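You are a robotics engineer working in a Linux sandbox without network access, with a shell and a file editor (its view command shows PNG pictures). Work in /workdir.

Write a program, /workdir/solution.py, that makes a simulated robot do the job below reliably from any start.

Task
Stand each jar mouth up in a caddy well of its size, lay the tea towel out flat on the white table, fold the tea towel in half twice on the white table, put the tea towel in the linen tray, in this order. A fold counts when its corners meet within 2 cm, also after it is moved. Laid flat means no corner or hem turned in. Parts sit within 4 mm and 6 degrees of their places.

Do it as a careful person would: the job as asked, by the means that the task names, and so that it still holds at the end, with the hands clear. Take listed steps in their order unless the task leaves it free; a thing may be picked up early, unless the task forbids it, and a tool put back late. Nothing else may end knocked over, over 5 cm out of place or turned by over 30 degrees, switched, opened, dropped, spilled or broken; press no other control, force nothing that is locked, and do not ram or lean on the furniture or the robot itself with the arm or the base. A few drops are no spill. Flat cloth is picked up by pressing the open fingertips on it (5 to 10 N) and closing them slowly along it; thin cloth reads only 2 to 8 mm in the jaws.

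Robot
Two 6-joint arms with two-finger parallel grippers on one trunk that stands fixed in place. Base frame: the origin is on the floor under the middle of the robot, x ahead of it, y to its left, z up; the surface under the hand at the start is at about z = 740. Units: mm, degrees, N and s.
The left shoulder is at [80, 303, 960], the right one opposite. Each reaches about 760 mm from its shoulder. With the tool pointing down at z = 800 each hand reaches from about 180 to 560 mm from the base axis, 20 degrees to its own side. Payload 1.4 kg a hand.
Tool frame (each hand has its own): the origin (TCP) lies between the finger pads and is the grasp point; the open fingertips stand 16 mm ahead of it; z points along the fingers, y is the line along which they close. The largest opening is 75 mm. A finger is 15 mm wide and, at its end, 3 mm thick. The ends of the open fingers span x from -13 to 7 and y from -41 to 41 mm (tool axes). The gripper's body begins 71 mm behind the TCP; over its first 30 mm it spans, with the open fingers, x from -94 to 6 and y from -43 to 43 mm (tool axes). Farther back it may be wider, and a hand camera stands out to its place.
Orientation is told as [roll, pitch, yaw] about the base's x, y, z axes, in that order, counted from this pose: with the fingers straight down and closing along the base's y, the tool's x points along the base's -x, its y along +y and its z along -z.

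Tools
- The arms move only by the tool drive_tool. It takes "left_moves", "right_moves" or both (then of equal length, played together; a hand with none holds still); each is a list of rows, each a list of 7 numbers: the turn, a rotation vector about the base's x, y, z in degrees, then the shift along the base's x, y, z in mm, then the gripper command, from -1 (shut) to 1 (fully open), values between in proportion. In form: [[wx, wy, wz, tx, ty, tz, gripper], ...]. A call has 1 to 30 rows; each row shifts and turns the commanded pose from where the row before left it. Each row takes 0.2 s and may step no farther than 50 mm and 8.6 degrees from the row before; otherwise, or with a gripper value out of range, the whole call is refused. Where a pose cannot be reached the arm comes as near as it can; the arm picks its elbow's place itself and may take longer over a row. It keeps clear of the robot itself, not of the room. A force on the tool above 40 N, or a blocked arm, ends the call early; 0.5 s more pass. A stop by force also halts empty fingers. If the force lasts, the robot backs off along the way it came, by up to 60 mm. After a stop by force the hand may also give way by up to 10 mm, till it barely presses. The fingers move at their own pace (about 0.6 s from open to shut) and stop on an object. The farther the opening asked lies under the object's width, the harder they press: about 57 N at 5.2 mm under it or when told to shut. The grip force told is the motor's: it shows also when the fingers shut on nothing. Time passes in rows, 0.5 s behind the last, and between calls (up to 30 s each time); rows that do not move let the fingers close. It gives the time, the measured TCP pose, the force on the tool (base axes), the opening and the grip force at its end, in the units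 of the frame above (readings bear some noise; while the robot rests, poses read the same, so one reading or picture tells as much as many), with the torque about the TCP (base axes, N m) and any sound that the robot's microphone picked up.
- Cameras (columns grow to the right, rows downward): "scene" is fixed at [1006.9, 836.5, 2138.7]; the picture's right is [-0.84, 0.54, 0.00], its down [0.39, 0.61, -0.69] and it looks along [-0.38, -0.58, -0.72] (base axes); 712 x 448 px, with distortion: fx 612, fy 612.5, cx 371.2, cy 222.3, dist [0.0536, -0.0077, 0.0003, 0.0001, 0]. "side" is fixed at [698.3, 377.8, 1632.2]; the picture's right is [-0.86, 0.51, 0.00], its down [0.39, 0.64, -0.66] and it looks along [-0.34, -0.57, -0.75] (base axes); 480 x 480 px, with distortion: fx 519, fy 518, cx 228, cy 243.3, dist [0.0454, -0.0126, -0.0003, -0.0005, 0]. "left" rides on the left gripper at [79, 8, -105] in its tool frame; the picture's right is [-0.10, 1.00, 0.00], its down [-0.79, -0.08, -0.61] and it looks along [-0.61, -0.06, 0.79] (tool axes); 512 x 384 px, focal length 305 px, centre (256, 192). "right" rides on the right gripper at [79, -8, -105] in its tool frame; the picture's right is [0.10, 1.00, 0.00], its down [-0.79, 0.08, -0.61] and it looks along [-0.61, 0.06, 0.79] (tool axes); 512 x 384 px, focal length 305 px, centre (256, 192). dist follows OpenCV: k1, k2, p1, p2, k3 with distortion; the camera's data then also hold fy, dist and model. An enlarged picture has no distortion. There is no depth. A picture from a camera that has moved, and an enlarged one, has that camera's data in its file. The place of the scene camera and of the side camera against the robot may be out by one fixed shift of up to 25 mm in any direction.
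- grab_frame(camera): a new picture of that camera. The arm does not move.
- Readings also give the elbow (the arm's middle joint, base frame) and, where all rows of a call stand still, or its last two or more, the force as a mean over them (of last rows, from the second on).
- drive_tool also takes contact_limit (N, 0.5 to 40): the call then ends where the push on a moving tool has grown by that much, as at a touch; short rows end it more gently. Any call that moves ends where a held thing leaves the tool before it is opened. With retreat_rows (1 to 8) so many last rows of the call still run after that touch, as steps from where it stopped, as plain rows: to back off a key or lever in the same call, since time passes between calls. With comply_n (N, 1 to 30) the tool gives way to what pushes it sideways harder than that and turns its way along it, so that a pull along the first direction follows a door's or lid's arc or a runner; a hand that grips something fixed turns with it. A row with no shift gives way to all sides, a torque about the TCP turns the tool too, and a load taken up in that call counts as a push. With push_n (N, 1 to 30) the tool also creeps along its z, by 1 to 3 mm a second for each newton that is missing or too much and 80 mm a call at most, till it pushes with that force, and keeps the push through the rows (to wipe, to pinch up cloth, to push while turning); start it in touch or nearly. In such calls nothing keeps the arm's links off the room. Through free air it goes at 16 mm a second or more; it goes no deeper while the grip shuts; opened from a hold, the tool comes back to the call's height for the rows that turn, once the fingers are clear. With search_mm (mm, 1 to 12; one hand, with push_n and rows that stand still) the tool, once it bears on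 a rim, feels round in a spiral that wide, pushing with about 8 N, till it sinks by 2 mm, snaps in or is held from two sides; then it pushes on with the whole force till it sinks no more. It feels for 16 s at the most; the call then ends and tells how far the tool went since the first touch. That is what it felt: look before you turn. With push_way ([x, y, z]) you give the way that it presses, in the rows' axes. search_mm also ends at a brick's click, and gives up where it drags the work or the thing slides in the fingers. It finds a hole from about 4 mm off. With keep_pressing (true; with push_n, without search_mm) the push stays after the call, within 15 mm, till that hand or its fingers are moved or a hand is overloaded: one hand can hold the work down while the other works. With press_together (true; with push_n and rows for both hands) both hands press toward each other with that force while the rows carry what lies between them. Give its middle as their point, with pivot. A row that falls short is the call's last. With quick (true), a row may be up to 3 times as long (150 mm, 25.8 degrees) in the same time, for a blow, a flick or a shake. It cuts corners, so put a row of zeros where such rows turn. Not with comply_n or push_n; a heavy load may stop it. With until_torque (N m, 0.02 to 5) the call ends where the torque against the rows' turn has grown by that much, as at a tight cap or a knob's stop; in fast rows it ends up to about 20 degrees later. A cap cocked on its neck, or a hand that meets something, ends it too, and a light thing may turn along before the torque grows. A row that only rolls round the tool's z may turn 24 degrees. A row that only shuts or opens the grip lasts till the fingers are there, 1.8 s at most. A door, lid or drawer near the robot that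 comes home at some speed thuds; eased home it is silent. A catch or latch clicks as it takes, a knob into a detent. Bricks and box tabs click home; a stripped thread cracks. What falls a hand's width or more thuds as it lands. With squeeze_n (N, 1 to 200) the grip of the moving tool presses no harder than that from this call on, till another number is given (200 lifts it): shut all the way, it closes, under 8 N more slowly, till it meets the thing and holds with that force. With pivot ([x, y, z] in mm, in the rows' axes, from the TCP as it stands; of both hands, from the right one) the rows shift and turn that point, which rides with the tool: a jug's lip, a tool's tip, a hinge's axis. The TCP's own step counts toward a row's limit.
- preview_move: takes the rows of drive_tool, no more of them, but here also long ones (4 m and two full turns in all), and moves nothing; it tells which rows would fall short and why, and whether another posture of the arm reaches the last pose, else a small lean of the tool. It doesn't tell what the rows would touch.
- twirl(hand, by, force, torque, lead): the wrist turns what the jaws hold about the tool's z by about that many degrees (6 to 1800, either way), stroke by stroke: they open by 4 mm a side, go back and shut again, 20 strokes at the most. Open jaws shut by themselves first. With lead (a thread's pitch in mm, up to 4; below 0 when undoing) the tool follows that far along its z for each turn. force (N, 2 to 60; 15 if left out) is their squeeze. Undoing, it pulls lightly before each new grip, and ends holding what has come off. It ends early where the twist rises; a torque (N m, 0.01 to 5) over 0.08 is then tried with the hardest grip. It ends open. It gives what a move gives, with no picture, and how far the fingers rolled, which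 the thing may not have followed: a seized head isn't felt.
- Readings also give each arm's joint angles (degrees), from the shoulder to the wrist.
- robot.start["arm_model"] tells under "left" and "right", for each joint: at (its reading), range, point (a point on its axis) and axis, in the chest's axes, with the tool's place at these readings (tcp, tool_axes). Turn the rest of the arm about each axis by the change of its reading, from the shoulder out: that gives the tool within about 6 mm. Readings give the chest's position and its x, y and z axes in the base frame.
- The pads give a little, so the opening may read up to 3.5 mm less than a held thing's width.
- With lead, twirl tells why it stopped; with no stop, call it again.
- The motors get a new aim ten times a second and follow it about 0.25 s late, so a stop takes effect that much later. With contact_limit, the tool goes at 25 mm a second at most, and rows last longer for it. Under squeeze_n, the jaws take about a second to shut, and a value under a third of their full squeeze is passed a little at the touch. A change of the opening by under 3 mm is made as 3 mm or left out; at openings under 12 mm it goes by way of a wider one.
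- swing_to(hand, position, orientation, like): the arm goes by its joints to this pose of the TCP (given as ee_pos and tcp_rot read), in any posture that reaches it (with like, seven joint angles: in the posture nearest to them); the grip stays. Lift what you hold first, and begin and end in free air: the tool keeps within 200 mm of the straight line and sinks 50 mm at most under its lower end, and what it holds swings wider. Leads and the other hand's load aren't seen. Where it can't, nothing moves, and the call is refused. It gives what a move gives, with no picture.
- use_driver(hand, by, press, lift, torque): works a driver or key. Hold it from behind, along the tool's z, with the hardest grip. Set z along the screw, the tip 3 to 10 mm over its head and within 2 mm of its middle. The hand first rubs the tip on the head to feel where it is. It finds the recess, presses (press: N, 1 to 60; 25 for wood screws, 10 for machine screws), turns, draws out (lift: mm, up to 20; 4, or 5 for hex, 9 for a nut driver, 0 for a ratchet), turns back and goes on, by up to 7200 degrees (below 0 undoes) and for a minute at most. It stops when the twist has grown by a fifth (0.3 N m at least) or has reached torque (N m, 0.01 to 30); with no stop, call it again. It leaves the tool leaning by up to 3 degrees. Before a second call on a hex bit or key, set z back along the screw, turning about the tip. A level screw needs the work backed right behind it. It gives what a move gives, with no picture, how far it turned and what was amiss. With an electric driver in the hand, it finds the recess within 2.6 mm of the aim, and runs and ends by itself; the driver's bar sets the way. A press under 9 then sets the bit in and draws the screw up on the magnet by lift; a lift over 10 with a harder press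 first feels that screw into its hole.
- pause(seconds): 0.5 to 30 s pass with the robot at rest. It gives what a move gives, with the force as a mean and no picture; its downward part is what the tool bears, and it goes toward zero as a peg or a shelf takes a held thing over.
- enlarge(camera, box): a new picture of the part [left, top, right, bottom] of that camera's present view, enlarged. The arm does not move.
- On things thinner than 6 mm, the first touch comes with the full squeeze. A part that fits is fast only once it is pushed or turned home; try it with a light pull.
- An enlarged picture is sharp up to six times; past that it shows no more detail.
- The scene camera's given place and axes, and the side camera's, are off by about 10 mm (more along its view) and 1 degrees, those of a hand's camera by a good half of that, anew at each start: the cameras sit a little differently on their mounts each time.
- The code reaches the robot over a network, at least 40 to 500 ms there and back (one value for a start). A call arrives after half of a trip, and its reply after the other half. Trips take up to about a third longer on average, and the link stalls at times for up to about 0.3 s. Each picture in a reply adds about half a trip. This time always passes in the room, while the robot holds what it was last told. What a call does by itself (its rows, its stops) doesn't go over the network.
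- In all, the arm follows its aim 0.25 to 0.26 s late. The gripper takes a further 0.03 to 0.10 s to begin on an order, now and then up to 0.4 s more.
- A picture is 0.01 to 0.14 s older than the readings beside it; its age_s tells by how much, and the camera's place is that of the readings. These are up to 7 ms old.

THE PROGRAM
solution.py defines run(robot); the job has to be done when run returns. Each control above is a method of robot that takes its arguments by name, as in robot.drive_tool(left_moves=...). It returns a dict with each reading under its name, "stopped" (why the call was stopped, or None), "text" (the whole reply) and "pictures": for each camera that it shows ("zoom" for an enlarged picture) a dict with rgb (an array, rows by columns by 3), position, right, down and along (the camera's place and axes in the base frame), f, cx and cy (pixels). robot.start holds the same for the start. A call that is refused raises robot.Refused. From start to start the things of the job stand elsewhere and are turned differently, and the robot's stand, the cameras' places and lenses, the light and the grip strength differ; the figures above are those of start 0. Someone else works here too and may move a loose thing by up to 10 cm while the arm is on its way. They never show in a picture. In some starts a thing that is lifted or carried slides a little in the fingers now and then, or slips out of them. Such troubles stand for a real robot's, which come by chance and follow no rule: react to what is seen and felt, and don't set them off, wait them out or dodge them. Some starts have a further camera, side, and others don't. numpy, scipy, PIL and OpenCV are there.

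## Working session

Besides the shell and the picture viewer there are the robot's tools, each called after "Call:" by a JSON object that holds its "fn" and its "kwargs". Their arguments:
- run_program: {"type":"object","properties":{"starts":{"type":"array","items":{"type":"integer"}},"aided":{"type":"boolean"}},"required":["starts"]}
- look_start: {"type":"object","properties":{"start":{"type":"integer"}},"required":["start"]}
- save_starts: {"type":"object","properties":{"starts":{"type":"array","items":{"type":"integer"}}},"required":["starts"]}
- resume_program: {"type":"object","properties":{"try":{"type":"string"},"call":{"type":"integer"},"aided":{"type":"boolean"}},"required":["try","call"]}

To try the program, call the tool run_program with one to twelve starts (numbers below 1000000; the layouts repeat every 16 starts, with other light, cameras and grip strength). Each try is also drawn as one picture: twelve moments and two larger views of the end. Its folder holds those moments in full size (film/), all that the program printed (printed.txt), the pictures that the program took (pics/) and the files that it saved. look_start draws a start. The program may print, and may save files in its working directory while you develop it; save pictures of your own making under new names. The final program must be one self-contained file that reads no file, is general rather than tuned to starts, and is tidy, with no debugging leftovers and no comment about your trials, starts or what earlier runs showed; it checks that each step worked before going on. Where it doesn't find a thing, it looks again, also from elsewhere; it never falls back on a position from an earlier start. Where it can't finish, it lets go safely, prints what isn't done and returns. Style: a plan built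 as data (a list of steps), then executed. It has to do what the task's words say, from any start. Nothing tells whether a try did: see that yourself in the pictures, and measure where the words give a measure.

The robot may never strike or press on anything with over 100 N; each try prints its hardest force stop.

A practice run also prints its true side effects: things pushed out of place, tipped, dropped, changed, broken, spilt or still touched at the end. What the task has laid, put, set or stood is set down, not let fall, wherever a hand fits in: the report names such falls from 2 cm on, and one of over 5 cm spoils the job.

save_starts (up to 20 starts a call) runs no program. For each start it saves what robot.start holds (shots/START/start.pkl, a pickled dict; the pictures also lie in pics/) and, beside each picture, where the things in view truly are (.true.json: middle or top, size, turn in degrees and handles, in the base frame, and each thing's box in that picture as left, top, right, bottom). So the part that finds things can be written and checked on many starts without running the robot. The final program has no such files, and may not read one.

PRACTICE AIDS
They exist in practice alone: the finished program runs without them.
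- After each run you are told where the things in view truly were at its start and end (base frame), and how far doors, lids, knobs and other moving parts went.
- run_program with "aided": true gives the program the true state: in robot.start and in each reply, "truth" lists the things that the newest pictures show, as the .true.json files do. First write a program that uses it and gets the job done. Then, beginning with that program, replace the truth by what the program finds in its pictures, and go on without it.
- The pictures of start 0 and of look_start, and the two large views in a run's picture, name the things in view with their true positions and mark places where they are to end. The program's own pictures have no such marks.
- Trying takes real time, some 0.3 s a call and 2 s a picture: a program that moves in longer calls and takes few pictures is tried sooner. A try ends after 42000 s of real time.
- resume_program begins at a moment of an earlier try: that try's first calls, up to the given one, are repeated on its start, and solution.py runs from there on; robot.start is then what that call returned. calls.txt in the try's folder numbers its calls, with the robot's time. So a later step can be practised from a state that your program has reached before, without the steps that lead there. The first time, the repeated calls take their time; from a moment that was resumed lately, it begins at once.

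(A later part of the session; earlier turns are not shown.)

View /workdir/view/a.png

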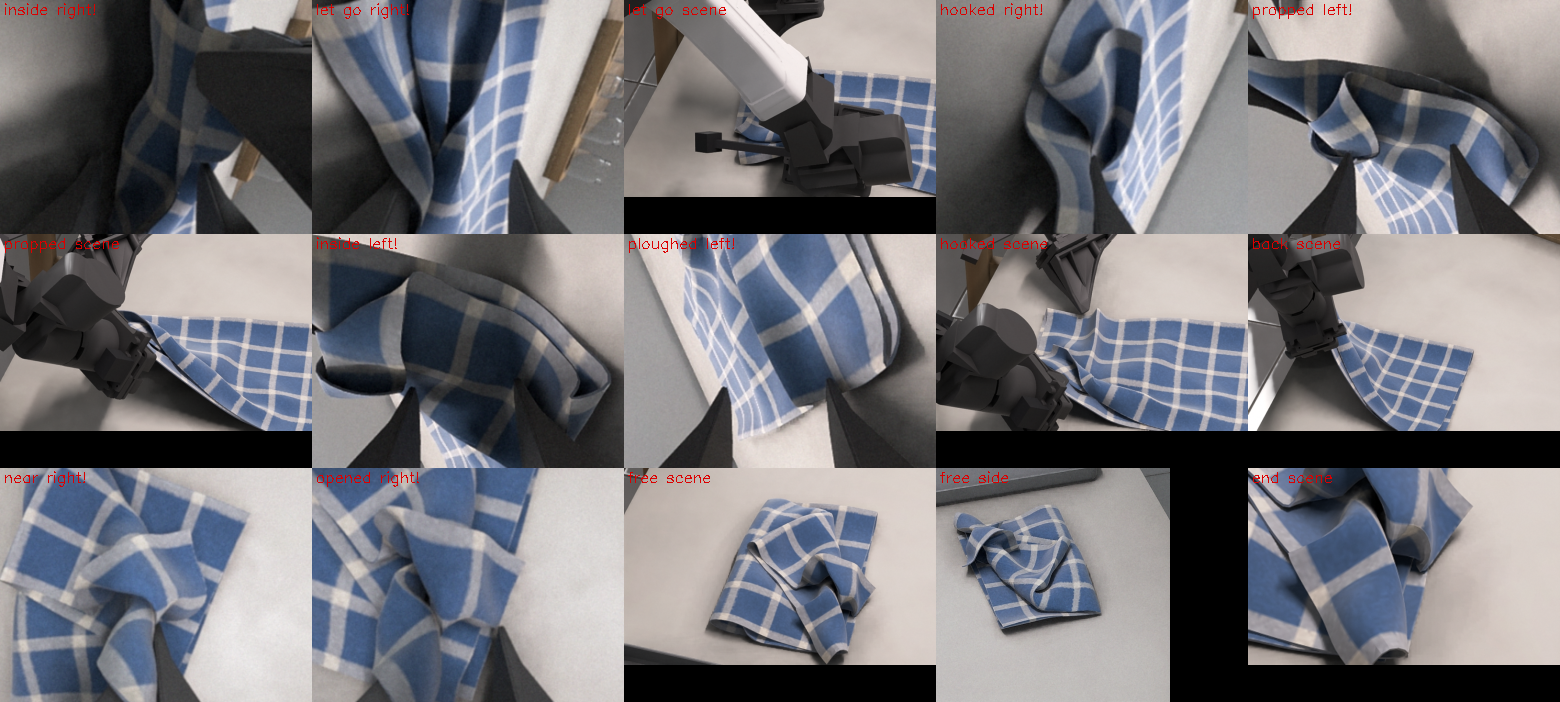

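```bash
cd /workdir
cp dev/kit5.py dev/old/kit5_h7.py; cat dev/old/kit5_hookmid.py; cat runs/067_start1/out.txt | dev/c.sh | grep -v "see_towel\|END" | cut -d' ' -f3- | cut -c1-250; cd dev; python3 t41.py 067_start1 0 70 | cut -c1-200
```

```text
def hands(st): return [(a.name[0],(a.tip-[0,0,740]).round(),round(float(abs(np.arcsin(a.pose[1][2,1]))/DEG)),round(float(np.arcsin(a.pose[1][2,0])/DEG)),round(a.force[2]),a.width,round(a.grip_force)) for a in st.arms]
def tell(st,label,*a): say(label,*a,*state(st)[:2]); return towel_truth(st,SPY)
HOOK=Pinch(opening=46,lead=0,strictness=12,within=1.5,drop=14,cant=58*DEG)
LOOP=Pinch(opening=72,lead=0,strictness=12,within=2.5,drop=10,drag=140,force=8)
PEEL=Pinch(opening=64,lead=32,strictness=6,within=3,drop=20,force=6,bulk=1,cant=3.2*DEG)
class Hooked(Haul):
    def steer(h,pull):
        k=h.kind; h.kind=getattr(pull,'kind',k)
        try: return super().steer(pull)
        finally: h.kind=k
def hook_lays(st,corners,open_side,roll_o=8,roll_c=8,inset=42,z=27,kind=LOOP):
    sides=side_lengths(corners); out=[]
    for side in np.argsort(sides)[:2]:
        a,b,c,d=np.roll(corners,-side,axis=0); s,e=(a+d)/2,(b+c)/2; along=unit(e-s); o=int(along@open_side>0); lf=left_of(along)
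        grips=np.array([s+(18,inset)[o]*along,e-(inset,18)[o]*along])+roll_c*lf
        for cost,pulls,k,stretch in lays(st,grips,[lf]*2,along,(sides[side],sides[side-1]/2),kind,sides[side]-18-inset+22):
            p=pulls[o]; line=at_height(p.track-pulls[1-o].track,0.); way=unit(at_height(pulls[0].sweep+pulls[1].sweep,0.))
            p.kind=HOOK; p.outward=np.unwrap(bearing(line)); p.flip=-np.sign(left_of(line[-1])@way); p.sweep=45*unit(line[-1])+8*UP
            p.track[:2]+=(roll_o-roll_c)*lf; p.track[:2,2]=TABLE_Z+z+np.array([0,8]); p.track[-2:,2]+=HOOK.drop-kind.drop; p.track[2:]+=np.outer([20,25,27,27,25,18,10,2,0],UP)+np.outer([0,0,0,0,3,12,17,20,20],way)
            out.append((cost,[p,pulls[1-o]],k,stretch))
    return out
def loop_gather(h,arm,loop=36,easing=10):
    rig=h.rig
    with suppress(Slip): rig.send({arm:np.tile(arm.aim,(5,1))},np.linspace(h.kind.opening,loop,5))
    with suppress(Slip):
        goal=arm.shift_tip(arm.joints,easing*UP); rig.follow({arm:[(arm.joints+goal)/2]}); rig.settle({arm:goal},within=3,tries=3)
    for _ in range(3):
        with suppress(Slip): rig.set_jaws({arm:0.}); break
    with suppress(Slip): rig.follow({arm:[arm.shift_tip(arm.joints,10*UP)]},rest=2)
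def peel_plan(st,h,corner,inward,along,entry=70,lift=55):
    """along: from the corner toward the middle"""
    po,pc=h.pulls; O,C=po.arm,pc.arm; grip=corner+52*inward+15*along
    back=(corner+entry*along-po.track[0])@along*along
    stops=np.array([back-70*inward+30*UP]*3+[back-62*inward+3*UP,back+10*inward+3*UP,back*.6+6*inward+2*UP,0*UP,0*UP,0*UP,0*UP])
    path=O.shift_tip(np.tile(h.paths[O][SUBSTEPS],(len(stops),1)),stops); n=np.arange(len(stops))*SUBSTEPS
    path=resample(path,n,np.arange(n[-1]+1))
    track=grip+np.outer([0,12,lift,lift,lift,lift-10,20],UP)-np.outer([0,4,22,22,22,22,16],inward)+np.outer([0,0,8,8,8,6,2],along)
    g=Haul.__new__(Haul); g.kind,g.station,g.rig,g.room,g.stretching=PEEL,st,st.rig,st.room,False; g.pulls=[Pull(C,track,np.full(len(track),bearing(-inward)),-10*along+12*UP)]; g.paths={O:path}
    g.cost,g.paths[C]=g.steer(g.pulls[0])
    gap=gap_between(O,path,C,g.paths[C],(HOOK.opening,20))[::SUBSTEPS].round() if g.cost<1e3 else None; del g.paths[O]
    return g,path,(round(g.cost,1),(O.slack(path).min()/DEG).round(),st.room.clearance(O,path,HOOK.opening).min().round(),gap)
def hook_run(st,h,g,plough,tw):
    rig=st.rig; po,pc=h.pulls; O,C=po.arm,pc.arm; mid=lambda k:np.mean([p.track[k] for p in h.pulls],0); both=[O.name+'!',C.name+'!']; S=SUBSTEPS
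    at=surroundings(at_height((g.pulls[0].track[0]+po.track[0])/2,740.),110,60)
    O.opening=HOOK.opening; st.travel(O,plough[0],rest=1); C.opening=PEEL.opening; st.travel(C,g.paths[C][0],rest=2)
    g.pinch(); tell(st,'pinched',hands(st))
    rig.follow({O:plough[2*S:3*S+1],C:g.paths[C][2*S:3*S+1]},speed=.4,rest=2); rig.settle({O:plough[3*S]},within=1.5,tries=3); tell(st,'outside',hands(st)); film(st,at,both[:1]+['scene'],'outside')
    rig.follow({O:plough[3*S:4*S+1],C:g.paths[C][3*S:4*S+1]},speed=.25,rest=2); tell(st,'inside',hands(st)); film(st,at,both[:1],'inside')
    rig.follow({O:plough[4*S:6*S+1],C:g.paths[C][4*S:6*S+1]},speed=.2,rest=2); rig.settle({O:plough[6*S]},within=1.5,tries=2); tell(st,'middle',hands(st)); film(st,at,both[:1]+['scene'],'middle')
    y=O.pose[1][:,1]; y=-y*np.sign(y[2])
    with suppress(Slip): rig.follow({O:[O.shift_tip(plough[6*S],y*HOOK.opening*.3)]},speed=.15,opening=4.); rig.set_jaws({O:0.})
    tell(st,'hooked',hands(st))
    rig.follow({C:g.paths[C][6*S:7*S+1]},speed=.3); g.release(); tell(st,'let go'); film(st,at,both[:1],'hooked')
    C.opening=h.kind.opening; st.travel(C,h.paths[C][0],rest=1)
    for n in range(3):
        h.press([C],h.kind.force+2*n); loop_gather(h,C); tell(st,'closed',(C.tip-pc.track[0]).round(1),hands(st)); film(st,None,[C.name+'!'],'shut')
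        if C.width>1.4: break
        rig.follow({C:[h.shifted(C,SUBSTEPS,NEAR*UP)]},speed=.3); rig.set_jaws({C:h.kind.opening})
    top=(TOP+1)*SUBSTEPS; h.advance(2*SUBSTEPS,top); h.stretch(top,top+SUBSTEPS); tell(st,'top',round(norm(O.tip-C.tip))); film(st,surroundings(at_height(mid(TOP),TABLE_Z),100,170),['scene','side'],'top')
    last=-2*SUBSTEPS-1; h.advance(top+SUBSTEPS,top+3*SUBSTEPS); tell(st,'touch'); film(st,surroundings(at_height(mid(TOP+2),TABLE_Z),120,120),['scene'],'touch'); h.advance(top+3*SUBSTEPS,last); rig.settle({a:p[last] for a,p in h.paths.items()},within=5,tries=1); tell(st,'laid',hands(st)); film(st,None,both[:1],'laid')
    rig.set_jaws({O:14.}); rig.follow({O:h.paths[O][-2*SUBSTEPS:]},speed=.3); tell(st,'unhooked')
    rig.set_jaws({C:h.kind.opening}); rig.follow({C:h.paths[C][-2*SUBSTEPS:]},speed=.4)
    way=unit(at_height(pc.track[-1]-pc.track[-3],0.)); c=loc(st,way,'released'); st.park(); film(st,surroundings(at_height(mid(-2),TABLE_Z)-70*way,125),['scene','side'],'free'); film(st,surroundings(c.mean(0),45),['scene'],'end')
    return way
VARIANT 2
c12.5 gap48 r [459 -71]>[313 46] l [444 59]>[426 150]
np.float644.3 np.float6423.0 np.float6414.0 [66 54 59 64 31 68 47 80 68 66]
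pinch [[ 2 21 8]] [[298 -57 8] [298 -58 20] [606 -80 6] [610 -73 1]] [12 9 312 308 308 312] [3.9 16 45.6 0]
pinched [l [314 -58 8] 3 11 -2 3.9 16 r [ 374 -146 57] 58 0 1 45.6 0] [[298 -57 8] [298 -58 20] [606 -80 6] [610 -73 1]] [12 9 312 308 308 312]
outside [l [319 -66 50] 11 0 -1 3.9 16 r [ 373 -138 30] 58 -1 0 45.6 0] [[304 -69 52] [305 -66 65] [602 -81 5] [606 -73 1]] [13 9 305 303 301 307]
inside [l [318 -66 51] 11 0 -1 3.9 16 r [366 -69 27] 58 0 -2 45.6 0] [[303 -69 52] [304 -66 65] [602 -81 6] [606 -73 1]] [13 9 306 303 302 308]
middle [l [317 -68 46] 4 0 0 3.9 16 r [459 -71 27] 58 0 1 45.6 0] [[303 -72 48] [305 -72 61] [604 -80 6] [607 -71 1]] [13 10 307 303 303 307]
hooked [l [317 -68 46] 4 0 1 3.9 16 r [458 -79 15] 58 0 2 2.3 60] [[304 -73 49] [306 -73 61] [604 -79 6] [606 -71 1]] [12 9 306 303 303 306]
let go [[304 -111 1] [299 -112 1] [604 -79 6] [606 -71 1]] [5 9 304 307 301 309]
closed [-4.1 3.7 14.6] [l [440 63 15] 1 -10 -2 2.7 60 r [459 -79 14] 58 0 1 2.3 60] [[302 -105 1] [297 -107 1] [600 -54 5] [602 -48 1]] [5 7 306 308 303 311]
top 151 [[518 -163 39] [510 -159 43] [553 -190 91] [570 -186 75]] [10 24 68 72 69 74]
touch [[476 -122 13] [455 -110 14] [474 -117 31] [483 -108 17]] [24 19 16 26 19 28]
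laid [l [427 147 12] 1 0 4 2.7 60 r [322 53 20] 45 14 2 2.3 60] [[401 -63 17] [389 -56 16] [381 -36 10] [398 -42 9]] [14 18 23 22 34 18]
unhooked [[401 -62 15] [389 -56 14] [386 -38 9] [400 -40 6]] [13 14 24 19 29 21]
released [[399 -63 14] [387 -56 13] [384 -39 9] [399 -41 6]] [14 15 23 18 29 20]
local [[-14 6 4] [0 8 2] [13 -3 -2] [1 -11 -4]]
0 [273.  109.3 387.1] c-32.1 [ 0  0 -2] 13.7 0.1| [323.4  41.1 331.2] c20.0 [2 2 2] 13.7 0.1| [ 295  -99    1  294 -107    1  603  -91    5  607  -83    1] 
1 [273.  109.  386.8] c-32.1 [ 0 -1  0] 13.7 0.1| [323.3  41.1 331.2] c20.0 [3 2 0] 13.7 0.0| [ 295  -99    1  294 -107    1  603  -91    5  607  -83    1] 
2 [273.  109.  386.8] c-32.1 [2 0 0] 13.7 0.0| [323.9  40.9 330.8] c20.0 [1 0 0] 13.7 0.1| [ 295  -99    1  294 -107    1  603  -91    5  607  -83    1] 
3 [261.4 151.8 306.3] c-14.3 [2 0 2] 13.7 0.3| [324.1  40.8 330.8] c20.0 [0 0 0] 13.7 0.0| [ 295  -99    1  294 -107    1  603  -91    5  607  -83    1] 
5 [261.3 151.8 306.1] c-14.3 [1 0 1] 13.7 0.0| [ 187.1 -272.5  305.2] c-7.9 [0 1 2] 13.7 0.0| [ 295  -99    1  294 -107    1  603  -91    5  607  -83    1] 
9 [154.4 437.7 286.7] c0.6 [2 1 2] 13.7 0.1| [ 187.  -272.7  304.8] c-7.9 [-1  1  2] 13.7 0.2| [ 295  -99    1  294 -107    1  603  -91    5  607  -83    1] 
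10 [154.1 437.5 286.3] c0.6 [2 0 1] 13.7 0.0| [ 156.8 -438.5  286.6] c-0.2 [0 1 2] 13.7 0.1| [ 295  -99    1  294 -107    1  603  -91    5  607  -83    1] 
11 [153.5 437.3 285.6] c0.6 [2 0 1] 13.7 0.2| [ 372.6 -147.1   57.2] c48.3 [-3  0  2] 45.6 0.0| [ 295  -99    1  294 -107    1  603  -91    5  607  -83    1] 
12 [372.3 -41.1  89.9] c-0.5 [-3  2  0] 64.0 0.0| [ 373.5 -146.8   56.9] c48.4 [-2  2  2] 45.6 0.0| [ 295  -99    1  294 -107    1  603  -91    5  607  -83    1] 
13 [313.2 -87.   75.4] c-1.9 [1 1 1] 64.0 0.0| [ 373.5 -146.6   56.8] c48.4 [-2  1  1] 45.6 0.0| [ 295  -99    1  294 -107    1  603  -91    5  607  -83    1] 
14 [311.2 -80.3  19.9] c-3.1 [ 0 -1  0] 64.0 0.1| [ 373.2 -146.5   57. ] c48.4 [-2  0  1] 45.6 0.1| [ 295  -99    1  294 -107    1  603  -91    5  607  -83    1] 
15 [309.7 -79.   -0.5] c-3.2 [-3  1 12] 64.0 0.1| [ 373.3 -146.5   56.9] c48.4 [-1  0  2] 45.6 0.1| [ 294  -99    1  294 -108    1  603  -91    5  607  -83    1] 
16 [311.3 -65.   -1.7] c-2.1 [ 1 -4 10] 19.9 2.3| [ 373.5 -146.4   56.9] c48.4 [-2  1  1] 45.6 0.0| [296 -79   1 296 -81   7 603 -91   5 607 -83   1] 
17 [311.6 -64.   -1.3] c-2.2 [ 0 -5 10] 20.3 0.2| [ 373.5 -146.4   56.9] c48.4 [-2  1  1] 45.6 0.1| [296 -76   1 297 -80   7 603 -91   5 607 -83   1] 
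18 [313.4 -60.2  -1.1] c-2.6 [-2 -3 11] 3.9 17.1| [ 373.7 -146.3   56.9] c48.4 [-2  0  1] 45.6 0.1| [298 -68   2 297 -68  14 603 -91   5 607 -83   1] 
19 [313.2 -58.3   7.6] c-3.4 [-1  0 -2] 3.9 16.2| [ 373.8 -146.3   56.9] c48.4 [-2  0  1] 45.6 0.1| [295 -64   8 295 -65  20 602 -91   6 606 -84   1] 
20 [318.5 -66.4  50.4] c10.8 [ 1 -3  0] 3.9 15.9| [ 371.9 -141.1   28.9] c48.4 [ 1 -1  1] 45.6 0.0| [300 -76  52 302 -73  64 598 -91   5 602 -84   1] 
21 [318.6 -66.3  50.4] c10.8 [ 1 -4 -2] 3.9 15.8| [ 368.3 -138.9   29.6] c48.5 [-2  1  1] 45.6 0.1| [301 -76  52 302 -73  65 598 -91   5 602 -84   1] 
22 [318.6 -66.2  50.4] c10.8 [ 3 -3 -1] 3.9 16.1| [ 371.8 -137.9   30.2] c48.5 [-3  0  2] 45.6 0.1| [301 -76  52 302 -73  65 598 -91   5 602 -84   1] 
23 [318.6 -66.2  50.4] c10.8 [ 2 -3 -1] 3.9 16.0| [ 372.9 -138.    30.4] c48.7 [1 0 0] 45.6 0.1| [301 -76  52 302 -73  65 598 -91   5 602 -84   1] 
26 [318.2 -66.1  50.7] c10.8 [ 2 -2 -1] 3.9 15.9| [366.3 -68.9  26.8] c48.6 [ 3 -1 -2] 45.6 0.1| [300 -76  52 301 -73  65 598 -91   6 602 -84   1] 
28 [317.3 -67.6  45.4] c-3.7 [-2  5  0] 3.9 16.3| [457.  -71.7  25.3] c48.5 [-4  1  1] 45.6 0.0| [300 -79  48 302 -79  61 600 -90   6 603 -82   1] 
29 [317.2 -67.6  45.5] c-3.8 [-1  5  0] 3.9 16.0| [459.3 -71.4  27. ] c48.5 [-4  0  1] 45.6 0.1| [300 -79  48 302 -79  61 600 -90   6 603 -82   1] 
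32 [317.3 -68.   45.5] c-3.7 [-2  3  0] 3.9 15.9| [458.2 -78.7  15. ] c48.5 [-3  0  2] 3.5 0.7| [300 -80  49 302 -80  61 600 -89   6 602 -82   1] 
33 [317.3 -68.1  45.5] c-3.7 [-2  4  1] 3.9 15.9| [458.3 -78.7  14.9] c48.5 [-3  0  2] 2.3 60.2| [300 -80  49 302 -80  61 600 -89   6 602 -82   1] 
34 [314.3 -62.6  17. ] c-3.2 [ 2 -4 -1] 3.9 16.0| [458.3 -78.8  15. ] c48.5 [-3  1  0] 2.3 59.9| [296 -69  17 296 -69  29 600 -89   6 602 -82   1] 
35 [313.7 -63.   17.2] c-3.3 [ 1 -2 -1] 64.0 0.0| [458.4 -78.8  14.9] c48.5 [-4  0  2] 2.3 59.8| [298 -99  11 297 -99  23 600 -89   6 602 -82   1] 
36 [302.8 -64.7  99.1] c11.4 [ 2 -3  0] 64.0 0.1| [458.7 -79.   14.9] c48.5 [-3  0  2] 2.3 60.1| [ 300 -118    1  295 -119    1  600  -89    6  602  -82    1] 
38 [442.5  60.2  69.6] c-0.1 [-4  3  0] 72.2 0.1| [458.9 -79.   14.8] c48.5 [-2  0  1] 2.3 60.4| [ 300 -118    1  295 -119    1  600  -89    6  602  -82    1] 
39 [442.6  59.5  20.1] c-0.2 [-1 -1  1] 72.2 0.1| [459. -79.  15.] c48.5 [-2  1  1] 2.3 60.0| [ 300 -118    1  295 -119    1  600  -89    6  603  -82    1] 
40 [442.4  60.3  -3. ] c-0.9 [ 0  0 11] 72.2 0.1| [459.1 -79.   15. ] c48.5 [-3  1  2] 2.3 60.4| [ 300 -118    1  295 -119    1  600  -89    6  602  -82    1] 
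41 [442.4  60.1  -3.1] c-0.8 [ 0 -1 14] 36.3 0.0| [459.1 -79.1  14.9] c48.5 [-1  0  1] 2.3 59.5| [ 297 -112    1  292 -115    2  601  -74    5  603  -67    1] 
42 [442.3  61.4   0.8] c-1.2 [ 1  0 -1] 36.3 0.2| [459.2 -79.1  14.9] c48.5 [-2  0  1] 2.3 60.1| [ 297 -112    1  292 -115    2  601  -73    5  603  -67    1] 
43 [442.1  60.8   6.8] c-0.8 [ 3 -2 -2] 36.3 0.0| [459.2 -79.1  14.8] c48.5 [-3  0  0] 2.3 59.4| [ 297 -112    1  292 -115    2  601  -74    5  603  -67    1] 
44 [440.5  61.9   6.9] c-0.9 [ 2 -1  0] 2.7 60.2| [459.2 -79.2  14.8] c48.5 [-2  0  1] 2.3 60.1| [ 298 -112    1  293 -115    1  597  -65    5  600  -58    1] 
45 [439.9  62.7  14.6] c-1.0 [-1  0 -2] 2.7 60.2| [459.2 -79.2  14.8] c48.5 [-3  1  1] 2.3 59.8| [ 298 -112    1  293 -114    1  597  -64    5  599  -58    1] 
47 [636.5 -38.4 160.8] c40.0 [-6  2 -1] 2.7 60.1| [ 550.4 -140.5  184.9] c48.3 [ 1 -1 -2] 2.3 60.1| [ 514 -169   36  496 -155   43  575 -218   91  586 -205   78] 
48 [640.8 -33.5 159. ] c39.8 [-8  3  0] 2.7 59.5| [ 545.9 -147.5  186.9] c48.4 [ 4  1 -1] 2.3 59.5| [ 513 -172   39  505 -168   43  548 -200   91  565 -196   75] 
51 [550.4  38.4 109.3] c27.8 [ 4 -2  0] 2.7 60.1| [451.9 -67.4 129.3] c48.4 [ 2  1 -1] 2.3 60.4| [ 472 -131   13  451 -119   14  470 -126   31  479 -117   17] 
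53 [433.7 141.3  15.7] c2.1 [ 2 -3  2] 2.7 60.2| [326.7  50.6  20.8] c40.9 [ 1 -1  2] 2.3 60.1| [401 -74  17 390 -66  16 381 -47  10 399 -52   8] 
54 [426.5 147.4  12.1] c0.6 [-1 -2  4] 2.7 60.4| [322.2  52.8  20.2] c40.6 [ 0 -1  2] 2.3 60.3| [398 -71  17 386 -64  16 378 -44  10 395 -50   9] 
56 [426.1 149.7  11.4] c0.4 [ 0 -1  4] 2.7 60.5| [308.2  50.8  11.8] c38.6 [-1  0  2] 14.4 0.2| [397 -71  14 385 -65  13 382 -47   9 397 -49   6] 
57 [426.3 150.2  11.3] c0.3 [ 1 -1  4] 2.7 59.9| [284.8  15.   91.7] c39.2 [ 2  1 -1] 14.4 0.2| [398 -70  15 386 -64  14 383 -46   9 397 -48   6] 
58 [416.9 157.9   6.8] c-1.9 [ 0 -1  0] 72.2 0.1| [284.8  14.9  91.6] c39.2 [ 3  0 -2] 14.4 0.1| [396 -71  14 384 -64  13 381 -47   9 396 -49   6] 
59 [418.  162.7  89.5] c-0.6 [-1  0 -1] 72.2 0.1| [284.5  14.8  91.6] c39.2 [ 2  1 -1] 14.4 0.0| [396 -71  14 384 -64  13 381 -47   9 396 -49   6] 
60 [154.5 439.6 287.8] c0.9 [1 0 1] 72.2 0.1| [283.9  14.8  91.6] c39.2 [ 1  1 -1] 14.4 0.0| [396 -71  14 384 -64  13 381 -47   9 396 -49   6] 
61 [154.3 439.4 287.4] c0.9 [1 1 1] 72.2 0.1| [ 154.1 -437.7  285.1] c-0.2 [ 1  0 -2] 14.4 0.0| [396 -71  14 384 -64  13 381 -47   9 396 -49   6] 
```

```bash
cd /workdir; cat src/72_towel_haul.py src/74_towel_steps.py
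```

```text
# ------------------------------------------------------------------------------- hauling the towel

HOVER, NEAR, LOOSE_HOLD = 70.0, 20.0, 20.0
HAND_ANGLES = [np.array([0, 180]) * DEG, np.arange(-75, 76, 15) * DEG,
               np.arange(-70, 91, 10) * DEG, np.arange(-60, 61, 15) * DEG]
SUBSTEPS, TOP = 6, 4


@dataclass
class Pinch:
    """How the fingers take up cloth and put it down.

    They come down this far open, with their middle `lead` outward of the point at which they meet,
    press with `force`, the outer finger lower by the angle `cant`, and stay open by `bulk` at least
    when they have caught enough.
    `strictness` tells how much the direction in which they close matters, `within` how much the
    place does. They draw the cloth over the table by `drag` and let go at the height `drop`.
    """
    opening: float
    lead: float
    strictness: float
    within: float
    drop: float
    drag: float = 70.0
    force: float = 4.0
    bulk: float = 1.4
    cant: float = 0.0


# A light pinch with both fingers on the cloth takes the top layer alone.
CORNER_PINCH = Pinch(opening=50, lead=25, strictness=3, within=6, drop=28)
TIP_PINCH = Pinch(opening=54, lead=27, strictness=0.5, within=10, drop=28)
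PEELING_PINCH = Pinch(opening=42, lead=0, strictness=3, within=4, drop=25)
MIDDLE_PINCH = Pinch(opening=42, lead=0, strictness=6, within=2.5, drop=13, drag=120, force=7)
DOUBLE_HEM_PINCH = Pinch(opening=64, lead=32, strictness=12, within=2.5, drop=15, force=6, bulk=2, cant=4.5 * DEG)
RESTING_TOUCH = Pinch(opening=14, lead=0, strictness=0.1, within=15, drop=0, force=2)
TOWING_PINCH = Pinch(opening=54, lead=27, strictness=6, within=4, drop=16, force=8, bulk=3)


@dataclass
class Pull:
    """What one hand does with the towel.

    The fingers meet at the first point of the track, let go at its last point and then move on by
    `sweep`. `outward` is the heading of the line of the fingers that is wanted at each point.
    `marks` are the patches of cloth by which the hand's camera checks the first and the last point.
    """
    arm: Arm
    track: np.ndarray
    outward: np.ndarray
    sweep: np.ndarray
    marks: tuple = ()


def canted_attitude(yaw, lean, cant):
    return turn_about(2, yaw) @ turn_about(0, cant) @ attitude(0, lean)


def cheapest_sequence(costs, axes, weight):
    """The cheapest way through one grid of costs after the other; steps cost their square.

    It never moves along the first axis. Returns the cost and the values of the axes on the way.
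    """
    totals = [costs[0]]
    for cost in costs[1:]:
        total = totals[-1]
        for index, axis in enumerate(axes[1:], 1):
            steps = weight * (axis[:, None] - axis) ** 2
            total = np.moveaxis((np.moveaxis(total, index, -1)[..., None] + steps).min(axis=-2), -1, index)
        totals.append(total + cost)
    grid = np.stack(np.meshgrid(*axes, indexing="ij"), axis=-1).reshape(-1, len(axes))
    way = [grid[totals[-1].argmin()]]
    for total in totals[-2::-1]:
        steps = np.where(grid[:, 0] == way[0][0], weight * norm(grid - way[0]) ** 2, np.inf)
        way.insert(0, grid[(total.ravel() + steps).argmin()])
    return totals[-1].min(), np.array(way)


class Haul:
    """One or two hands pinch the towel, take it along their tracks and let go of it."""

    def __init__(self, station, pulls, kind, stretching=False):
        self.kind = kind
        self.station, self.rig, self.room, self.stretching = station, station.rig, station.room, stretching
        self.pulls, self.paths, costs = pulls, {}, {}
        for pull in pulls * len(pulls):
            costs[pull.arm], self.paths[pull.arm] = self.steer(pull)
            self.cost = sum(costs.values())
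            if self.cost > 1e3 or len(self.paths) == len(pulls) and self.mutual_gap > 20:
                return
        self.cost += 1e3 * (self.mutual_gap < 8)

    @property
    def mutual_gap(self):
        if len(self.paths) < 2:
            return np.inf
        (arm, path), (other, other_path) = self.paths.items()
        return gap_between(arm, path, other, other_path, (self.kind.opening,) * 2).min()

    def steer(self, pull):
        """The cost and the joint path of the best attitudes of a hand along its track."""
        arm, other, kind = pull.arm, self.rig.other(pull.arm), self.kind
        spot, beyond = pull.track[0] + kind.lead * heading(pull.outward[0]), pull.track[-1] + pull.sweep
        tips = np.vstack([spot + HOVER * UP, spot, pull.track[1:], beyond, beyond + HOVER * UP])
        yaws = np.pad(pull.outward, (1, 2), mode="edge") + np.pi / 2
        flip, twist, lean, cant = np.meshgrid(*HAND_ANGLES, indexing="ij")
        costs = []
        for index, (tip, yaw) in enumerate(zip(tips, yaws)):
            joints = arm.reach_tip(tip, canted_attitude(yaw + flip + twist, lean, cant + kind.cant * np.cos(flip)))
            margin = 6 + 2 * arm.slack(joints) / DEG
            usable = (margin > 6) & ((index != 1) | (cant == 0))
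            for opening in np.linspace(kind.opening, 0, 4 if index == 1 else 1):
                margin[usable] = np.minimum(margin[usable], self.room.clearance(arm, joints[usable], opening) - 4)
            usable &= margin > 0
            if not usable.any():
                return np.inf, None
            if other in self.paths:
                gaps = gap_between(arm, joints[usable], other, self.paths[other][index * SUBSTEPS], (self.kind.opening,) * 2)
                margin[usable] = np.minimum(margin[usable], np.maximum(gaps - 14, (gaps - 14) / 6))
            at_rest = index in (1, len(tips) - 3)
            posture = (kind.strictness * twist ** 2 + cant ** 2 + 0.3 * lean ** 2) * (3 if at_rest else 0.3)
            if kind.cant > 0.5:
                posture += 8 * (lean ** 2 + cant ** 2) * (2 if at_rest else 0.5) + 50 * (np.cos(flip) * getattr(pull, "flip", 0) < 0)
            costs.append(np.where(usable, 3 * np.exp(-np.maximum(margin, -20) / 7) + posture, 1e4))
        cost, angles = cheapest_sequence(costs, HAND_ANGLES, 2.0)
        angles[:, 3] += kind.cant * np.cos(angles[:, 0])
        angles[:, 0] += yaws
        stations = np.arange(len(tips)) * SUBSTEPS
        tips, angles = (resample(values, stations, np.arange(stations[-1] + 1)) for values in (tips, angles))
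        path = arm.reach_tip(tips, canted_attitude(angles[:, :2].sum(axis=1), angles[:, 2], angles[:, 3]))
        is_sound = (arm.slack(path).min() > -2.5 * DEG and abs(np.diff(path, axis=0)).max() < 20 * DEG
                    and self.room.clearance(arm, path, kind.opening).min() > 2)
        return cost + 1e3 * (not is_sound), path

    def shifted(self, arm, index, shift):
        """An arm's posture at a point or part of its path, with the hand shifted."""
        return arm.shift_tip(self.paths[arm][index], shift)

    @property
    def turn(self):
        """The angle by which the haul turns the towel."""
        if len(self.pulls) == 1:
            return self.pulls[0].outward[-1] - self.pulls[0].outward[0]
        line = bearing(self.pulls[0].track - self.pulls[1].track)
        return line[-1] - line[0]

    def sight(self, arm, mark, reach=15):
        """How far a patch of cloth lies from its expected place, as far as a hand's camera can tell."""
        match, shift = mark.locate(self.station.look(self.station.cameras[arm.name]), reach)
        return shift * (match > 0.6)

    def approach(self, towel):
        station = self.station
        station.park(*[arm for arm in station.arms if arm not in self.paths] or [self.pulls[1].arm])
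        for arm, path in self.paths.items():
            arm.opening = self.kind.opening
            station.travel(arm, path[0], rest=2)
        if any(map(towel.has_moved, station.watch(surroundings(towel.outline, 60)))):
            raise Trouble("the tea towel has been moved")
        for pull in self.pulls:
            if pull.marks:
                self.paths[pull.arm] = self.shifted(pull.arm, slice(None), self.sight(pull.arm, pull.marks[0]))

    def press(self, arms, force):
        """Presses open fingertips on their spots; those that come down beside them try again."""
        shifts = {arm: np.zeros(3) for arm in arms}
        for attempt in range(4):
            self.rig.follow({arm: straight(arm, arm.joints, self.shifted(arm, SUBSTEPS, shift + NEAR * UP))
                             for arm, shift in shifts.items()}, speed=0.4, rest=0)
            self.rig.follow({arm: [self.shifted(arm, SUBSTEPS, shift - 3 * UP)] for arm, shift in shifts.items()},
                            speed=0.15, press=force, rest=2)
            misses = {arm: at_height(arm.tip - arm.tip_at(self.paths[arm][SUBSTEPS]), 0.0) for arm in shifts}
            shifts = {arm: shifts[arm] - 0.8 * miss for arm, miss in misses.items() if norm(miss) > self.kind.within + attempt}
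            if not shifts:
                return

    def gather(self, arms):
        """Closes pressed fingers slowly along the cloth, keeping up the push, and lifts them a little."""
        rig, kind, aims = self.rig, self.kind, {}
        for pull in self.pulls:
            arm, (_, tool) = pull.arm, pull.arm.pose
            line = at_height(tool[:, 1], 0.0) * (tool[:, 1] @ heading(pull.outward[0]))
            canted = arm.reach_tip(arm.tip, tilted(0.6 * kind.cant * line) @ tool)
            inward = arm.shift_tip(canted, -kind.lead * line) - arm.joints
            aims[arm] = arm.aim + np.outer(np.linspace(0.3, 1, 5), inward)
        with suppress(Slip):
            rig.send({arm: aims[arm] for arm in arms}, np.linspace(kind.opening, LOOSE_HOLD, 5))
        for opening in (LOOSE_HOLD, 0.0):
            for _ in range(3):
                with suppress(Slip):
                    rig.send({arm: aims[arm][[-1, -1]] for arm in arms}, [opening] * 2)
                    break
        with suppress(Slip):
            rig.follow({arm: [arm.shift_tip(arm.joints, 10 * UP)] for arm in arms}, rest=2)

    def pinch(self):
        """Takes up the cloth, trying again and harder where the fingers catch too little."""
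        rig, arms, kind = self.rig, list(self.paths), self.kind
        for attempt in range(4):
            self.press(arms, kind.force + 1.5 * attempt)
            self.gather(arms)
            arms = [arm for arm in arms if arm.width < kind.bulk]
            if not arms:
                return
            rig.follow({arm: [self.shifted(arm, SUBSTEPS, NEAR * UP)] for arm in arms}, speed=0.3)
            rig.set_jaws(dict.fromkeys(arms, kind.opening))
        raise Trouble("the fingers do not catch the towel")

    def advance(self, first, last, speed=0.6):
        """Follows a part of the paths; cloth that slips from one hand in the air is still laid down by the other."""
        parts = {arm: path[first:last + 1] for arm, path in self.paths.items()}
        try:
            self.rig.follow(parts, speed, rest=2)
        except Slip:
            reached = first + sum(norm(part - arm.joints) for arm, part in parts.items()).argmin()
            if reached < 2.5 * SUBSTEPS:
                raise
            self.advance(reached, last, speed)

    def span(self, index):
        return norm(np.subtract(*(arm.tip_at(path[index]) for arm, path in self.paths.items())))

    def stretch(self, first, last):
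        """Parts the hands along their paths till the cloth holds them back, and keeps them that far apart."""
        one, two = self.paths
        steps = int(np.clip(np.ceil((self.span(last) - self.span(first)) / 35), 1, last - first))
        for index in np.linspace(first, last, steps + 1)[1:].round().astype(int):
            self.advance(index, index, speed=0.3)
            if self.span(index) - norm(one.tip - two.tip) > 22:
                break
        inward = unit(two.tip - one.tip) * max(self.span(last) - norm(one.tip - two.tip), 0) / 2
        for arm, shift in ((one, inward), (two, -inward)):
            self.paths[arm][last:] = self.shifted(arm, slice(last, None), shift)

    def carry(self):
        first, top, last = 2 * SUBSTEPS, (TOP + 1) * SUBSTEPS, -2 * SUBSTEPS - 1
        if self.stretching:
            self.advance(first, top)
            first = top + SUBSTEPS
            self.stretch(top, first)
        self.advance(first, last)
        self.rig.settle({arm: path[last] for arm, path in self.paths.items()}, within=6, tries=1)

    def release(self, opening=None):
        self.rig.set_jaws(dict.fromkeys(self.paths, opening or self.kind.opening))
        self.rig.follow({arm: path[-2 * SUBSTEPS:] for arm, path in self.paths.items()}, speed=0.35)

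    def run(self, towel):
        self.approach(towel)
        self.pinch()
        self.carry()
        self.release()


class Turnover(Haul):
    """Lays one end of the towel on the other. The first hand has the open corner and sets the place."""

    def press(self, arms, force):
        super().press(arms, force)
        arm = self.pulls[0].arm
        if arm in arms:
            self.miss = at_height(arm.tip - arm.tip_at(self.paths[arm][SUBSTEPS]), 0.0)

    def carry(self):
        pull, way = self.pulls[0], -heading(self.pulls[0].outward[0])
        top, look, last = (TOP + 1) * SUBSTEPS, (TOP + 3) * SUBSTEPS, -2 * SUBSTEPS - 1
        self.advance(2 * SUBSTEPS, top, speed=0.4)
        self.stretch(top, top + SUBSTEPS)
        self.advance(top + SUBSTEPS, look, speed=0.4)
        goal = pull.track[-1] + self.sight(pull.arm, pull.marks[1], 26) + self.miss - 2 * way * (self.miss @ way)
        shift = at_height(goal - pull.arm.tip_at(self.paths[pull.arm][last]), 0.0)
        for arm, path in self.paths.items():
            path[look:] = self.shifted(arm, slice(look, None), shift)
        self.advance(look, last, speed=0.3)
        self.rig.settle({pull.arm: self.paths[pull.arm][last]}, within=2.5, tries=2)

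    def release(self):
        """The fingers open only a little, so that they comb the gathered hem forward as they leave."""
        super().release(opening=24.0)


class Slide(Haul):
    """Fingertips that rest on the towel move all its layers over the table together."""

    def run(self, towel):
        self.approach(towel)
        self.press(list(self.paths), self.kind.force)
        self.rig.follow({arm: path[SUBSTEPS:-2 * SUBSTEPS] for arm, path in self.paths.items()},
                        speed=0.4, press=self.kind.force, rest=2, sliding=True)
        self.rig.follow({arm: arm.shift_tip(np.tile(arm.joints, (3, 1)), np.outer([15, 40, HOVER], UP)) for arm in self.paths}, speed=0.4)


def best_haul(station, options, enough=3):
    """The best of the first few options that the arms can carry out; each is a cost and what makes a haul."""
    found = []
    for cost, pulls, kind, *rest in sorted(options, key=lambda option: option[0]):
        haul = (Slide if kind is RESTING_TOUCH else Turnover if kind is DOUBLE_HEM_PINCH else Haul)(station, pulls, kind, *rest)
        if haul.cost < 1e3:
            found.append((cost + haul.cost, haul))
        if len(found) == enough:
            break
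< truncated lines 302-378 >
...parted = places * span / np.ptp(places) if span else places
    turns, is_past_top = np.interp(np.arange(len(track)), [1, TOP], [0, turn]), np.arange(len(track)) > TOP
    line = heading(bearing(along) + turns)
    pulls = [Pull(arm, track + line * np.where(is_past_top, late, early)[:, None], bearing(outward) + turns,
                  (12 if span else 28) * way + 6 * np.sign(late) * line[-1] + 11 * UP)
             for arm, outward, early, late in zip(arms, outwards, places, parted)]
    return pulls, np.exp(5 * (line @ unit(arms[0].base - arms[-1].base)).max())


def lays(station, grips, outwards, along, size, kind, span=None):
    """Ways to pinch the towel at some points, lift it and lay it on the table with the held line leading.

    The cloth comes to lie left of that line, which runs `along`, and is expected to have this size,
    along the line and across it. With a `span`, two hands pull it taut and part by that much at most.
    """
    room, front, options = station.room, size[1] / 2, []
    hang = np.hypot(size[1], size[0] / 2 * (len(grips) == 1)) - (18 if kind is MIDDLE_PINCH else GRIP_INWARD)
    ahead, behind = max(0.3 * kind.drag, 0), max(0.7 * kind.drag, -60)
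    outline = rectangle_outline((front + (ahead + behind) / 2, size[0] / 2), 0, 40, None, 0).points + [(ahead - behind) / 2, 0, 0]

    def cost_of(arms, placed):
        stops = np.array([front, -front, front - hang - kind.drag])
        sides = np.linspace(-0.5, 0.5, len(arms)) * (span or np.ptp(grips @ along))
        cost = working_cost(room, arms, [placed([(x, y) for x in stops]) for y in sides]).sum(axis=-1)
        ends = placed([(front - 15, 0), (15 - front, 0)])
        if kind is not MIDDLE_PINCH and (size[0] > size[1] or len(arms) == 1):
            cost += 2 * working_cost(room, station.arms, [ends, ends[..., ::-1, :]]).min(axis=-1)
        return cost

    for arms in itertools.permutations(station.arms, len(grips)):
        for placing, middle, axes in best_places(room, outline, bearing(along) - np.pi / 2, partial(cost_of, arms)):
            way = axes[:, 0]
            track = laying_track(grips.mean(axis=0), middle + (front - 18) * way, way, hang, kind)
            pulls, crossing = laying_pulls(arms, grips, outwards, along, track, way, span)
            options.append((working_cost(room, arms, grips) + placing + crossing, pulls, kind, bool(span)))
    return options


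def corner_grip(towel, end, along, inward):
    """Where to pinch the corner from which a hem runs `along`."""
    x, y = np.array([along, inward]) @ (towel.points - end).T
    across = y[(abs(x - GRIP_ALONG) < 8) & (y > -25)].min(initial=25) + GRIP_INWARD
    return end + across * inward + along * (x[(abs(y - across) < 6) & (x > -25)].min(initial=25) + GRIP_ALONG)


def hem_spreads(station, towel, start, end, kind):
    along = unit(end - start)
    grips = np.array([corner_grip(towel, point, way * along, left_of(along)) for point, way in ((start, 1), (end, -1))])
    size = (TOWEL_LENGTH, TOWEL_WIDTH) if norm(end - start) > TOWEL_WIDTH + 15 else (TOWEL_WIDTH, TOWEL_LENGTH)
    return lays(station, grips, (-along, along), unit(grips[1] - grips[0]), size, kind, size[0] - 2 * GRIP_ALONG + 25)


def tip_spreads(station, towel, tips, kind):
    """Ways to stretch the towel between two of its tips or, by one tip, to bring it within reach of both hands."""
    outwards = np.array([unit(tip - towel.points[norm(towel.points - tip) < 70].mean(axis=0)) for tip in tips])
    grips = tips - (GRIP_ALONG + 5) * outwards
    if len(tips) == 1:
        return lays(station, grips, outwards, left_of(outwards[0]), (TOWEL_WIDTH / 2, TOWEL_LENGTH), kind)
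    return [option for order in ([0, 1], [1, 0]) for option in lays(
        station, grips[order], outwards[order], unit(grips[order[1]] - grips[order[0]]),
        (TOWEL_LENGTH + 50, TOWEL_WIDTH), kind, TOWEL_LENGTH + 45)]


def spreads(station, towel, held, peeling=False):
    """Lists of ways to open the towel, the most promising first; none takes it just where it was last held."""
    def is_new(*points):
        return any(norm(held - point).min(initial=1e3) > 75 for point in points)

    for drag, hem in itertools.product((CORNER_PINCH.drag, 20, -70), sorted(towel.hems(), key=lambda hem: hem.flaw)):
        if hem.alignment > 0.28 and 220 < norm(hem.end - hem.start) < 1.05 * TOWEL_LENGTH and is_new(hem.start, hem.end):
            yield hem_spreads(station, towel, hem.start, hem.end, replace(PEELING_PINCH if peeling else CORNER_PINCH, drag=drag))
    pairs = sorted(itertools.combinations(towel.tips(), 2), key=lambda pair: -norm(pair[0] - pair[1]))
    for tips in [pair for pair in pairs if is_new(*pair)][:3] + [[tip] for tip in towel.tips()]:
        yield tip_spreads(station, towel, np.array(tips), PEELING_PINCH if peeling else TIP_PINCH)


def folds(station, towel, pale):
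    """Ways to halve the flat towel: lifted by its middle line and pulled taut, it hangs and lies down folded."""
    options, sides = [], side_lengths(towel.corners)
    for side in np.argsort(sides)[:2]:
        first, second, third, fourth = np.roll(towel.corners, -side, axis=0)
        ends = np.array([first + fourth, second + third]) / 2
        along = unit(ends[1] - ends[0])
        inwards, across = np.array([along, -along]), left_of(along)
        grips = ends + 18 * inwards + CREASE_ROLL * across
        marks = [Patch(at_height(end - 5 * CHECK * across, CLOTH_Z), np.array([across, inward]), pale, (5 * CHECK, 26))
                 for end, inward in zip(ends, inwards)]
        for option in lays(station, grips, [across] * 2, along, (sides[side], sides[side - 1] / 2), MIDDLE_PINCH, sides[side] - 14):
            for pull, mark in zip(option[1], marks):
                pull.marks = (mark,)
            options.append(option)
    return options


def arc_track(start, end, drop):
    angles = np.array([0, 12, 35, 62, 90, 118, 142, 163, 180]) * DEG
    heights = 0.36 * norm(end - start) * np.sin(angles) + drop * angles / np.pi
    return start + np.outer((1 - np.cos(angles)) / 2, end - start) + np.outer(heights, UP)


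def turnovers(station, towel, pale, closed_side):
    """Ways to take one end of the halved towel over onto the other, by its open and its closed corner."""
    options, kind = [], DOUBLE_HEM_PINCH
    for side in np.argsort(side_lengths(towel.corners))[:2]:
        corners = np.roll(towel.corners, -side, axis=0)
        near, far = corners[[[0, 1], [3, 2]]][:, np.argsort(corners[:2] @ closed_side)]
        way = unit((far - near).sum(axis=0))
        inward = left_of(way) * np.sign(left_of(way) @ closed_side)
        insets = np.outer([16, -24], inward)
        tracks = [arc_track(start + HEM_GATHERED * way, end - (HEM_GATHERED + HEM_GAIN) * way, kind.drop)
                  for start, end in zip(near + insets, far + insets)]
        tracks[1][TOP + 1:] += 14 * inward
        mark = Patch(at_height(near[0], CLOTH_Z + 2), np.array([way, inward]), pale)
        marks = [(mark, Patch(at_height(far[0], CLOTH_Z + 2), np.array([-way, inward]), pale, (16, 26))),
                 (replace(mark, spot=(26, TOWEL_LENGTH / 2 - 65)),)]
        for arms in itertools.permutations(station.arms):
            pulls = [Pull(arm, track, np.full(len(track), bearing(-way)), COMB[0] * way + COMB[1] * UP, its_marks)
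                     for arm, track, its_marks in zip(arms, tracks, marks)]
            crossing = np.exp(5 * inward @ unit(arms[0].base - arms[1].base))
            options.append((working_cost(station.room, arms, [track[[0, -1]] for track in tracks]).sum() + crossing, pulls, kind, True))
    return options


def slides(station, towel, reach):
    """Ways to slide and turn the towel to where both hands can work at its long sides, `reach` either way of their middles."""
    room, options, sides = station.room, [], np.roll(towel.corners, -1, axis=0) - towel.corners
    middle, facing, shares = towel.corners.mean(axis=0), bearing(max(sides, key=norm)), np.linspace(0, 1, 6)
    half = np.array([norm(sides).max(), norm(sides).min()]) / 2
    outline = rectangle_outline(half, 0, 40, None, 0).points

    def cost_of(placed):
        spots = [placed([(-reach, y), (reach, y)]) for y in (half[1] - 20, 20 - half[1])]
        return 2 * np.min([working_cost(room, arms, spots).sum(axis=-1) for arms in itertools.permutations(station.arms)], axis=0)

    for placing, goal, axes in best_places(room, outline, facing, cost_of, 10):
        turn = wrap(bearing(axes[:, 0]) - facing)
        turns, middles = shares * (turn + np.clip(turn, -SLIDE_LAG, SLIDE_LAG)), middle + np.outer(shares, goal - middle)
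        swept = middles[:, None] + outline @ np.swapaxes(turn_about(2, facing + turns), 1, 2)
        placing += 3 * np.exp(-room.open_table(swept).min() / 10)
        for angle in np.arange(0, 360, 15) * DEG:
            radius = ((half - 25) / (abs(heading(angle - facing)[:2]) + 1e-6)).min()
            spokes = heading(angle + turns) * (radius + 5 * (shares > 0))[:, None]
            tracks = [middles + spokes, middles - spokes]
            pulls = [Pull(arm, track, bearing(spokes[0]) + np.pi / 2 + 0.5 * (turns + turns.mean()), 10 * UP)
                     for arm, track in zip(station.arms, tracks)]
            crossing = np.exp(-5 * unit(spokes)[:, 1].min())
            options.append((placing + crossing + working_cost(room, station.arms, tracks).max(), pulls, RESTING_TOUCH))
    return sorted(options, key=lambda option: option[0])[:60]


def stowings(station, towel, closed_side):
    """Ways to tow the folded towel over the rim into the tray, by the middle of the crease on one side."""
    room, options = station.room, []
    middles = (towel.corners + np.roll(towel.corners, -1, axis=0)) / 2
    edge = middles[(unit(middles - towel.middle) @ closed_side).argmax()]
    outward, half = unit(edge - middles.mean(axis=0)), norm(edge - middles.mean(axis=0))
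    grip = edge - GRIP_ALONG * outward + (room.tray.outside(edge) < 0) * (TRAY_FLOOR - TABLE_Z) * UP
    shares, heights = [0, 0.04, 0.11, 0.27, 0.46, 0.64, 0.79, 0.91, 1], [0, 12, 30, 47, 47, 46, 40, 30, TOWING_PINCH.drop]
    for arm, quarter in itertools.product(station.arms, range(4)):
        way = heading(room.tray.place[2] + quarter * np.pi / 2)
        end = at_height(room.tray.middle, TRAY_FLOOR) + (half - GRIP_ALONG + 10) * way
        curve = CubicHermiteSpline([0, 1], [grip, end], norm(end - grip) * np.array([outward, way]))
        turn = wrap(bearing(way) - bearing(outward))
        headings = bearing(outward) + np.interp(shares, [0.05, 0.7], [0, turn])
        pull = Pull(arm, curve(shares) + np.outer(heights, UP), headings, 5 * way + 10 * UP)
        cost = reach_cost(room, arm, pull.track[[0, -1]]).sum() + 8 * turn ** 2 + 4 * (quarter % 2 == 0)
        options.append((cost, [pull], TOWING_PINCH))
    return options


@dataclass
class Shape:
    """The least and the greatest short and long sides of an oblong, and how ragged it may be."""
    least: tuple
    most: tuple
    raggedness: float

    def fits(self, towel):
        return (towel.sides > self.least).all() and (towel.sides < self.most).all() and towel.raggedness < self.raggedness


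FLAT = Shape((299, 377), (325, 404), 16)
HALVED = Shape((175, 295), (203, 325), 18)
QUARTERED = Shape((125, 165), (175, 215), 22)


class TowelWork:
    """The steps with the towel. After each haul it is looked at anew.

    `pale` is the way that the pale hems of its uppermost layer face, `creases` those of its creases.
    """

    def __init__(self, station):
        self.station, self.held = station, np.zeros((0, 3))
        self.pale, self.creases = np.zeros(3), []

    @cached_property
    def towel(self):
        return see_towel(self.station, self.station.room.towel)

    def haul(self, choices):
        """Carries out the best haul from the first list of ways that has a feasible one."""
        station, towel = self.station, self.towel
        haul = next(filter(None, (best_haul(station, options) for options in choices)), None)
        del self.towel
        if not haul:
            raise Trouble("the tea towel is out of reach")
        self.held, station.room.towel = np.zeros((0, 3)), table_points(station.room.table)[:, :2]
        try:
            haul.run(towel)
        except Trouble:
            station.let_go()
            return
        self.held = at_height([pull.track[-1] for pull in haul.pulls], TABLE_Z)
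        tracks = [pull.track[min(TOP + 2, len(pull.track) - 2):] for pull in haul.pulls]
        station.room.towel = surroundings(np.linspace(tracks[0], tracks[-1], 6), 70)[:, :2]
        self.pale, *self.creases = [self.pale, *self.creases] @ turn_about(2, haul.turn).T
        way = unit(at_height(sum(pull.sweep for pull in haul.pulls), 0.0))
        if haul.kind is MIDDLE_PINCH:
            self.creases = [way]
        elif haul.kind is DOUBLE_HEM_PINCH:
            self.pale, self.creases = -self.pale, [self.creases[0], -way]

    def spread(self):
        best_area = self.towel.area if len(self.held) else 0.0
        for _ in range(10):
            if FLAT.fits(self.towel):
                return
            peeling = self.towel.area < min(1.05 * best_area, 0.7 * TOWEL_AREA)
            best_area = 0.0 if peeling else self.towel.area
            self.haul(spreads(self.station, self.towel, self.held, peeling))
        if not FLAT.fits(self.towel):
            raise Trouble("the tea towel does not come to lie flat")

    def fold(self, before, after, ways, reach):
        """Folds the towel in one of the `ways`; where it lies awkwardly for that, it is slid round first."""
        for attempt in range(4):
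            if before.fits(self.towel):
                options = ways()
                easy = [option for option in options if option[0] < 9 * (1 + attempt)]
                self.haul(choice() for choice in (easy.copy, partial(slides, self.station, self.towel, reach), options.copy))
        if not after.fits(self.towel):
            raise Trouble("the corners of the fold do not meet")

    def halve(self):
        def ways():
            self.pale = self.towel.pale_way()
            return folds(self.station, self.towel, self.pale)

        self.fold(FLAT, HALVED, ways, 0.0)

    def quarter(self):
        self.fold(HALVED, QUARTERED, lambda: turnovers(self.station, self.towel, self.pale, self.creases[0]), TOWEL_WIDTH / 2 - HEM_GATHERED)

    def stow(self):
        station, room = self.station, self.station.room
        for _ in range(4):
            locate_tray(station, station.overlook(station.arms, room.tray.middle + square_steps(240, 60)))
            self.haul([stowings(station, self.towel, self.creases[1])])
            locate_tray(station, self.towel.views)
            if not QUARTERED.fits(self.towel):
                raise Trouble("the folds have come apart")
            if room.tray.outside(self.towel.outline).max() < 0:
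                return
        raise Trouble("the tea towel does not lie within the tray")
```

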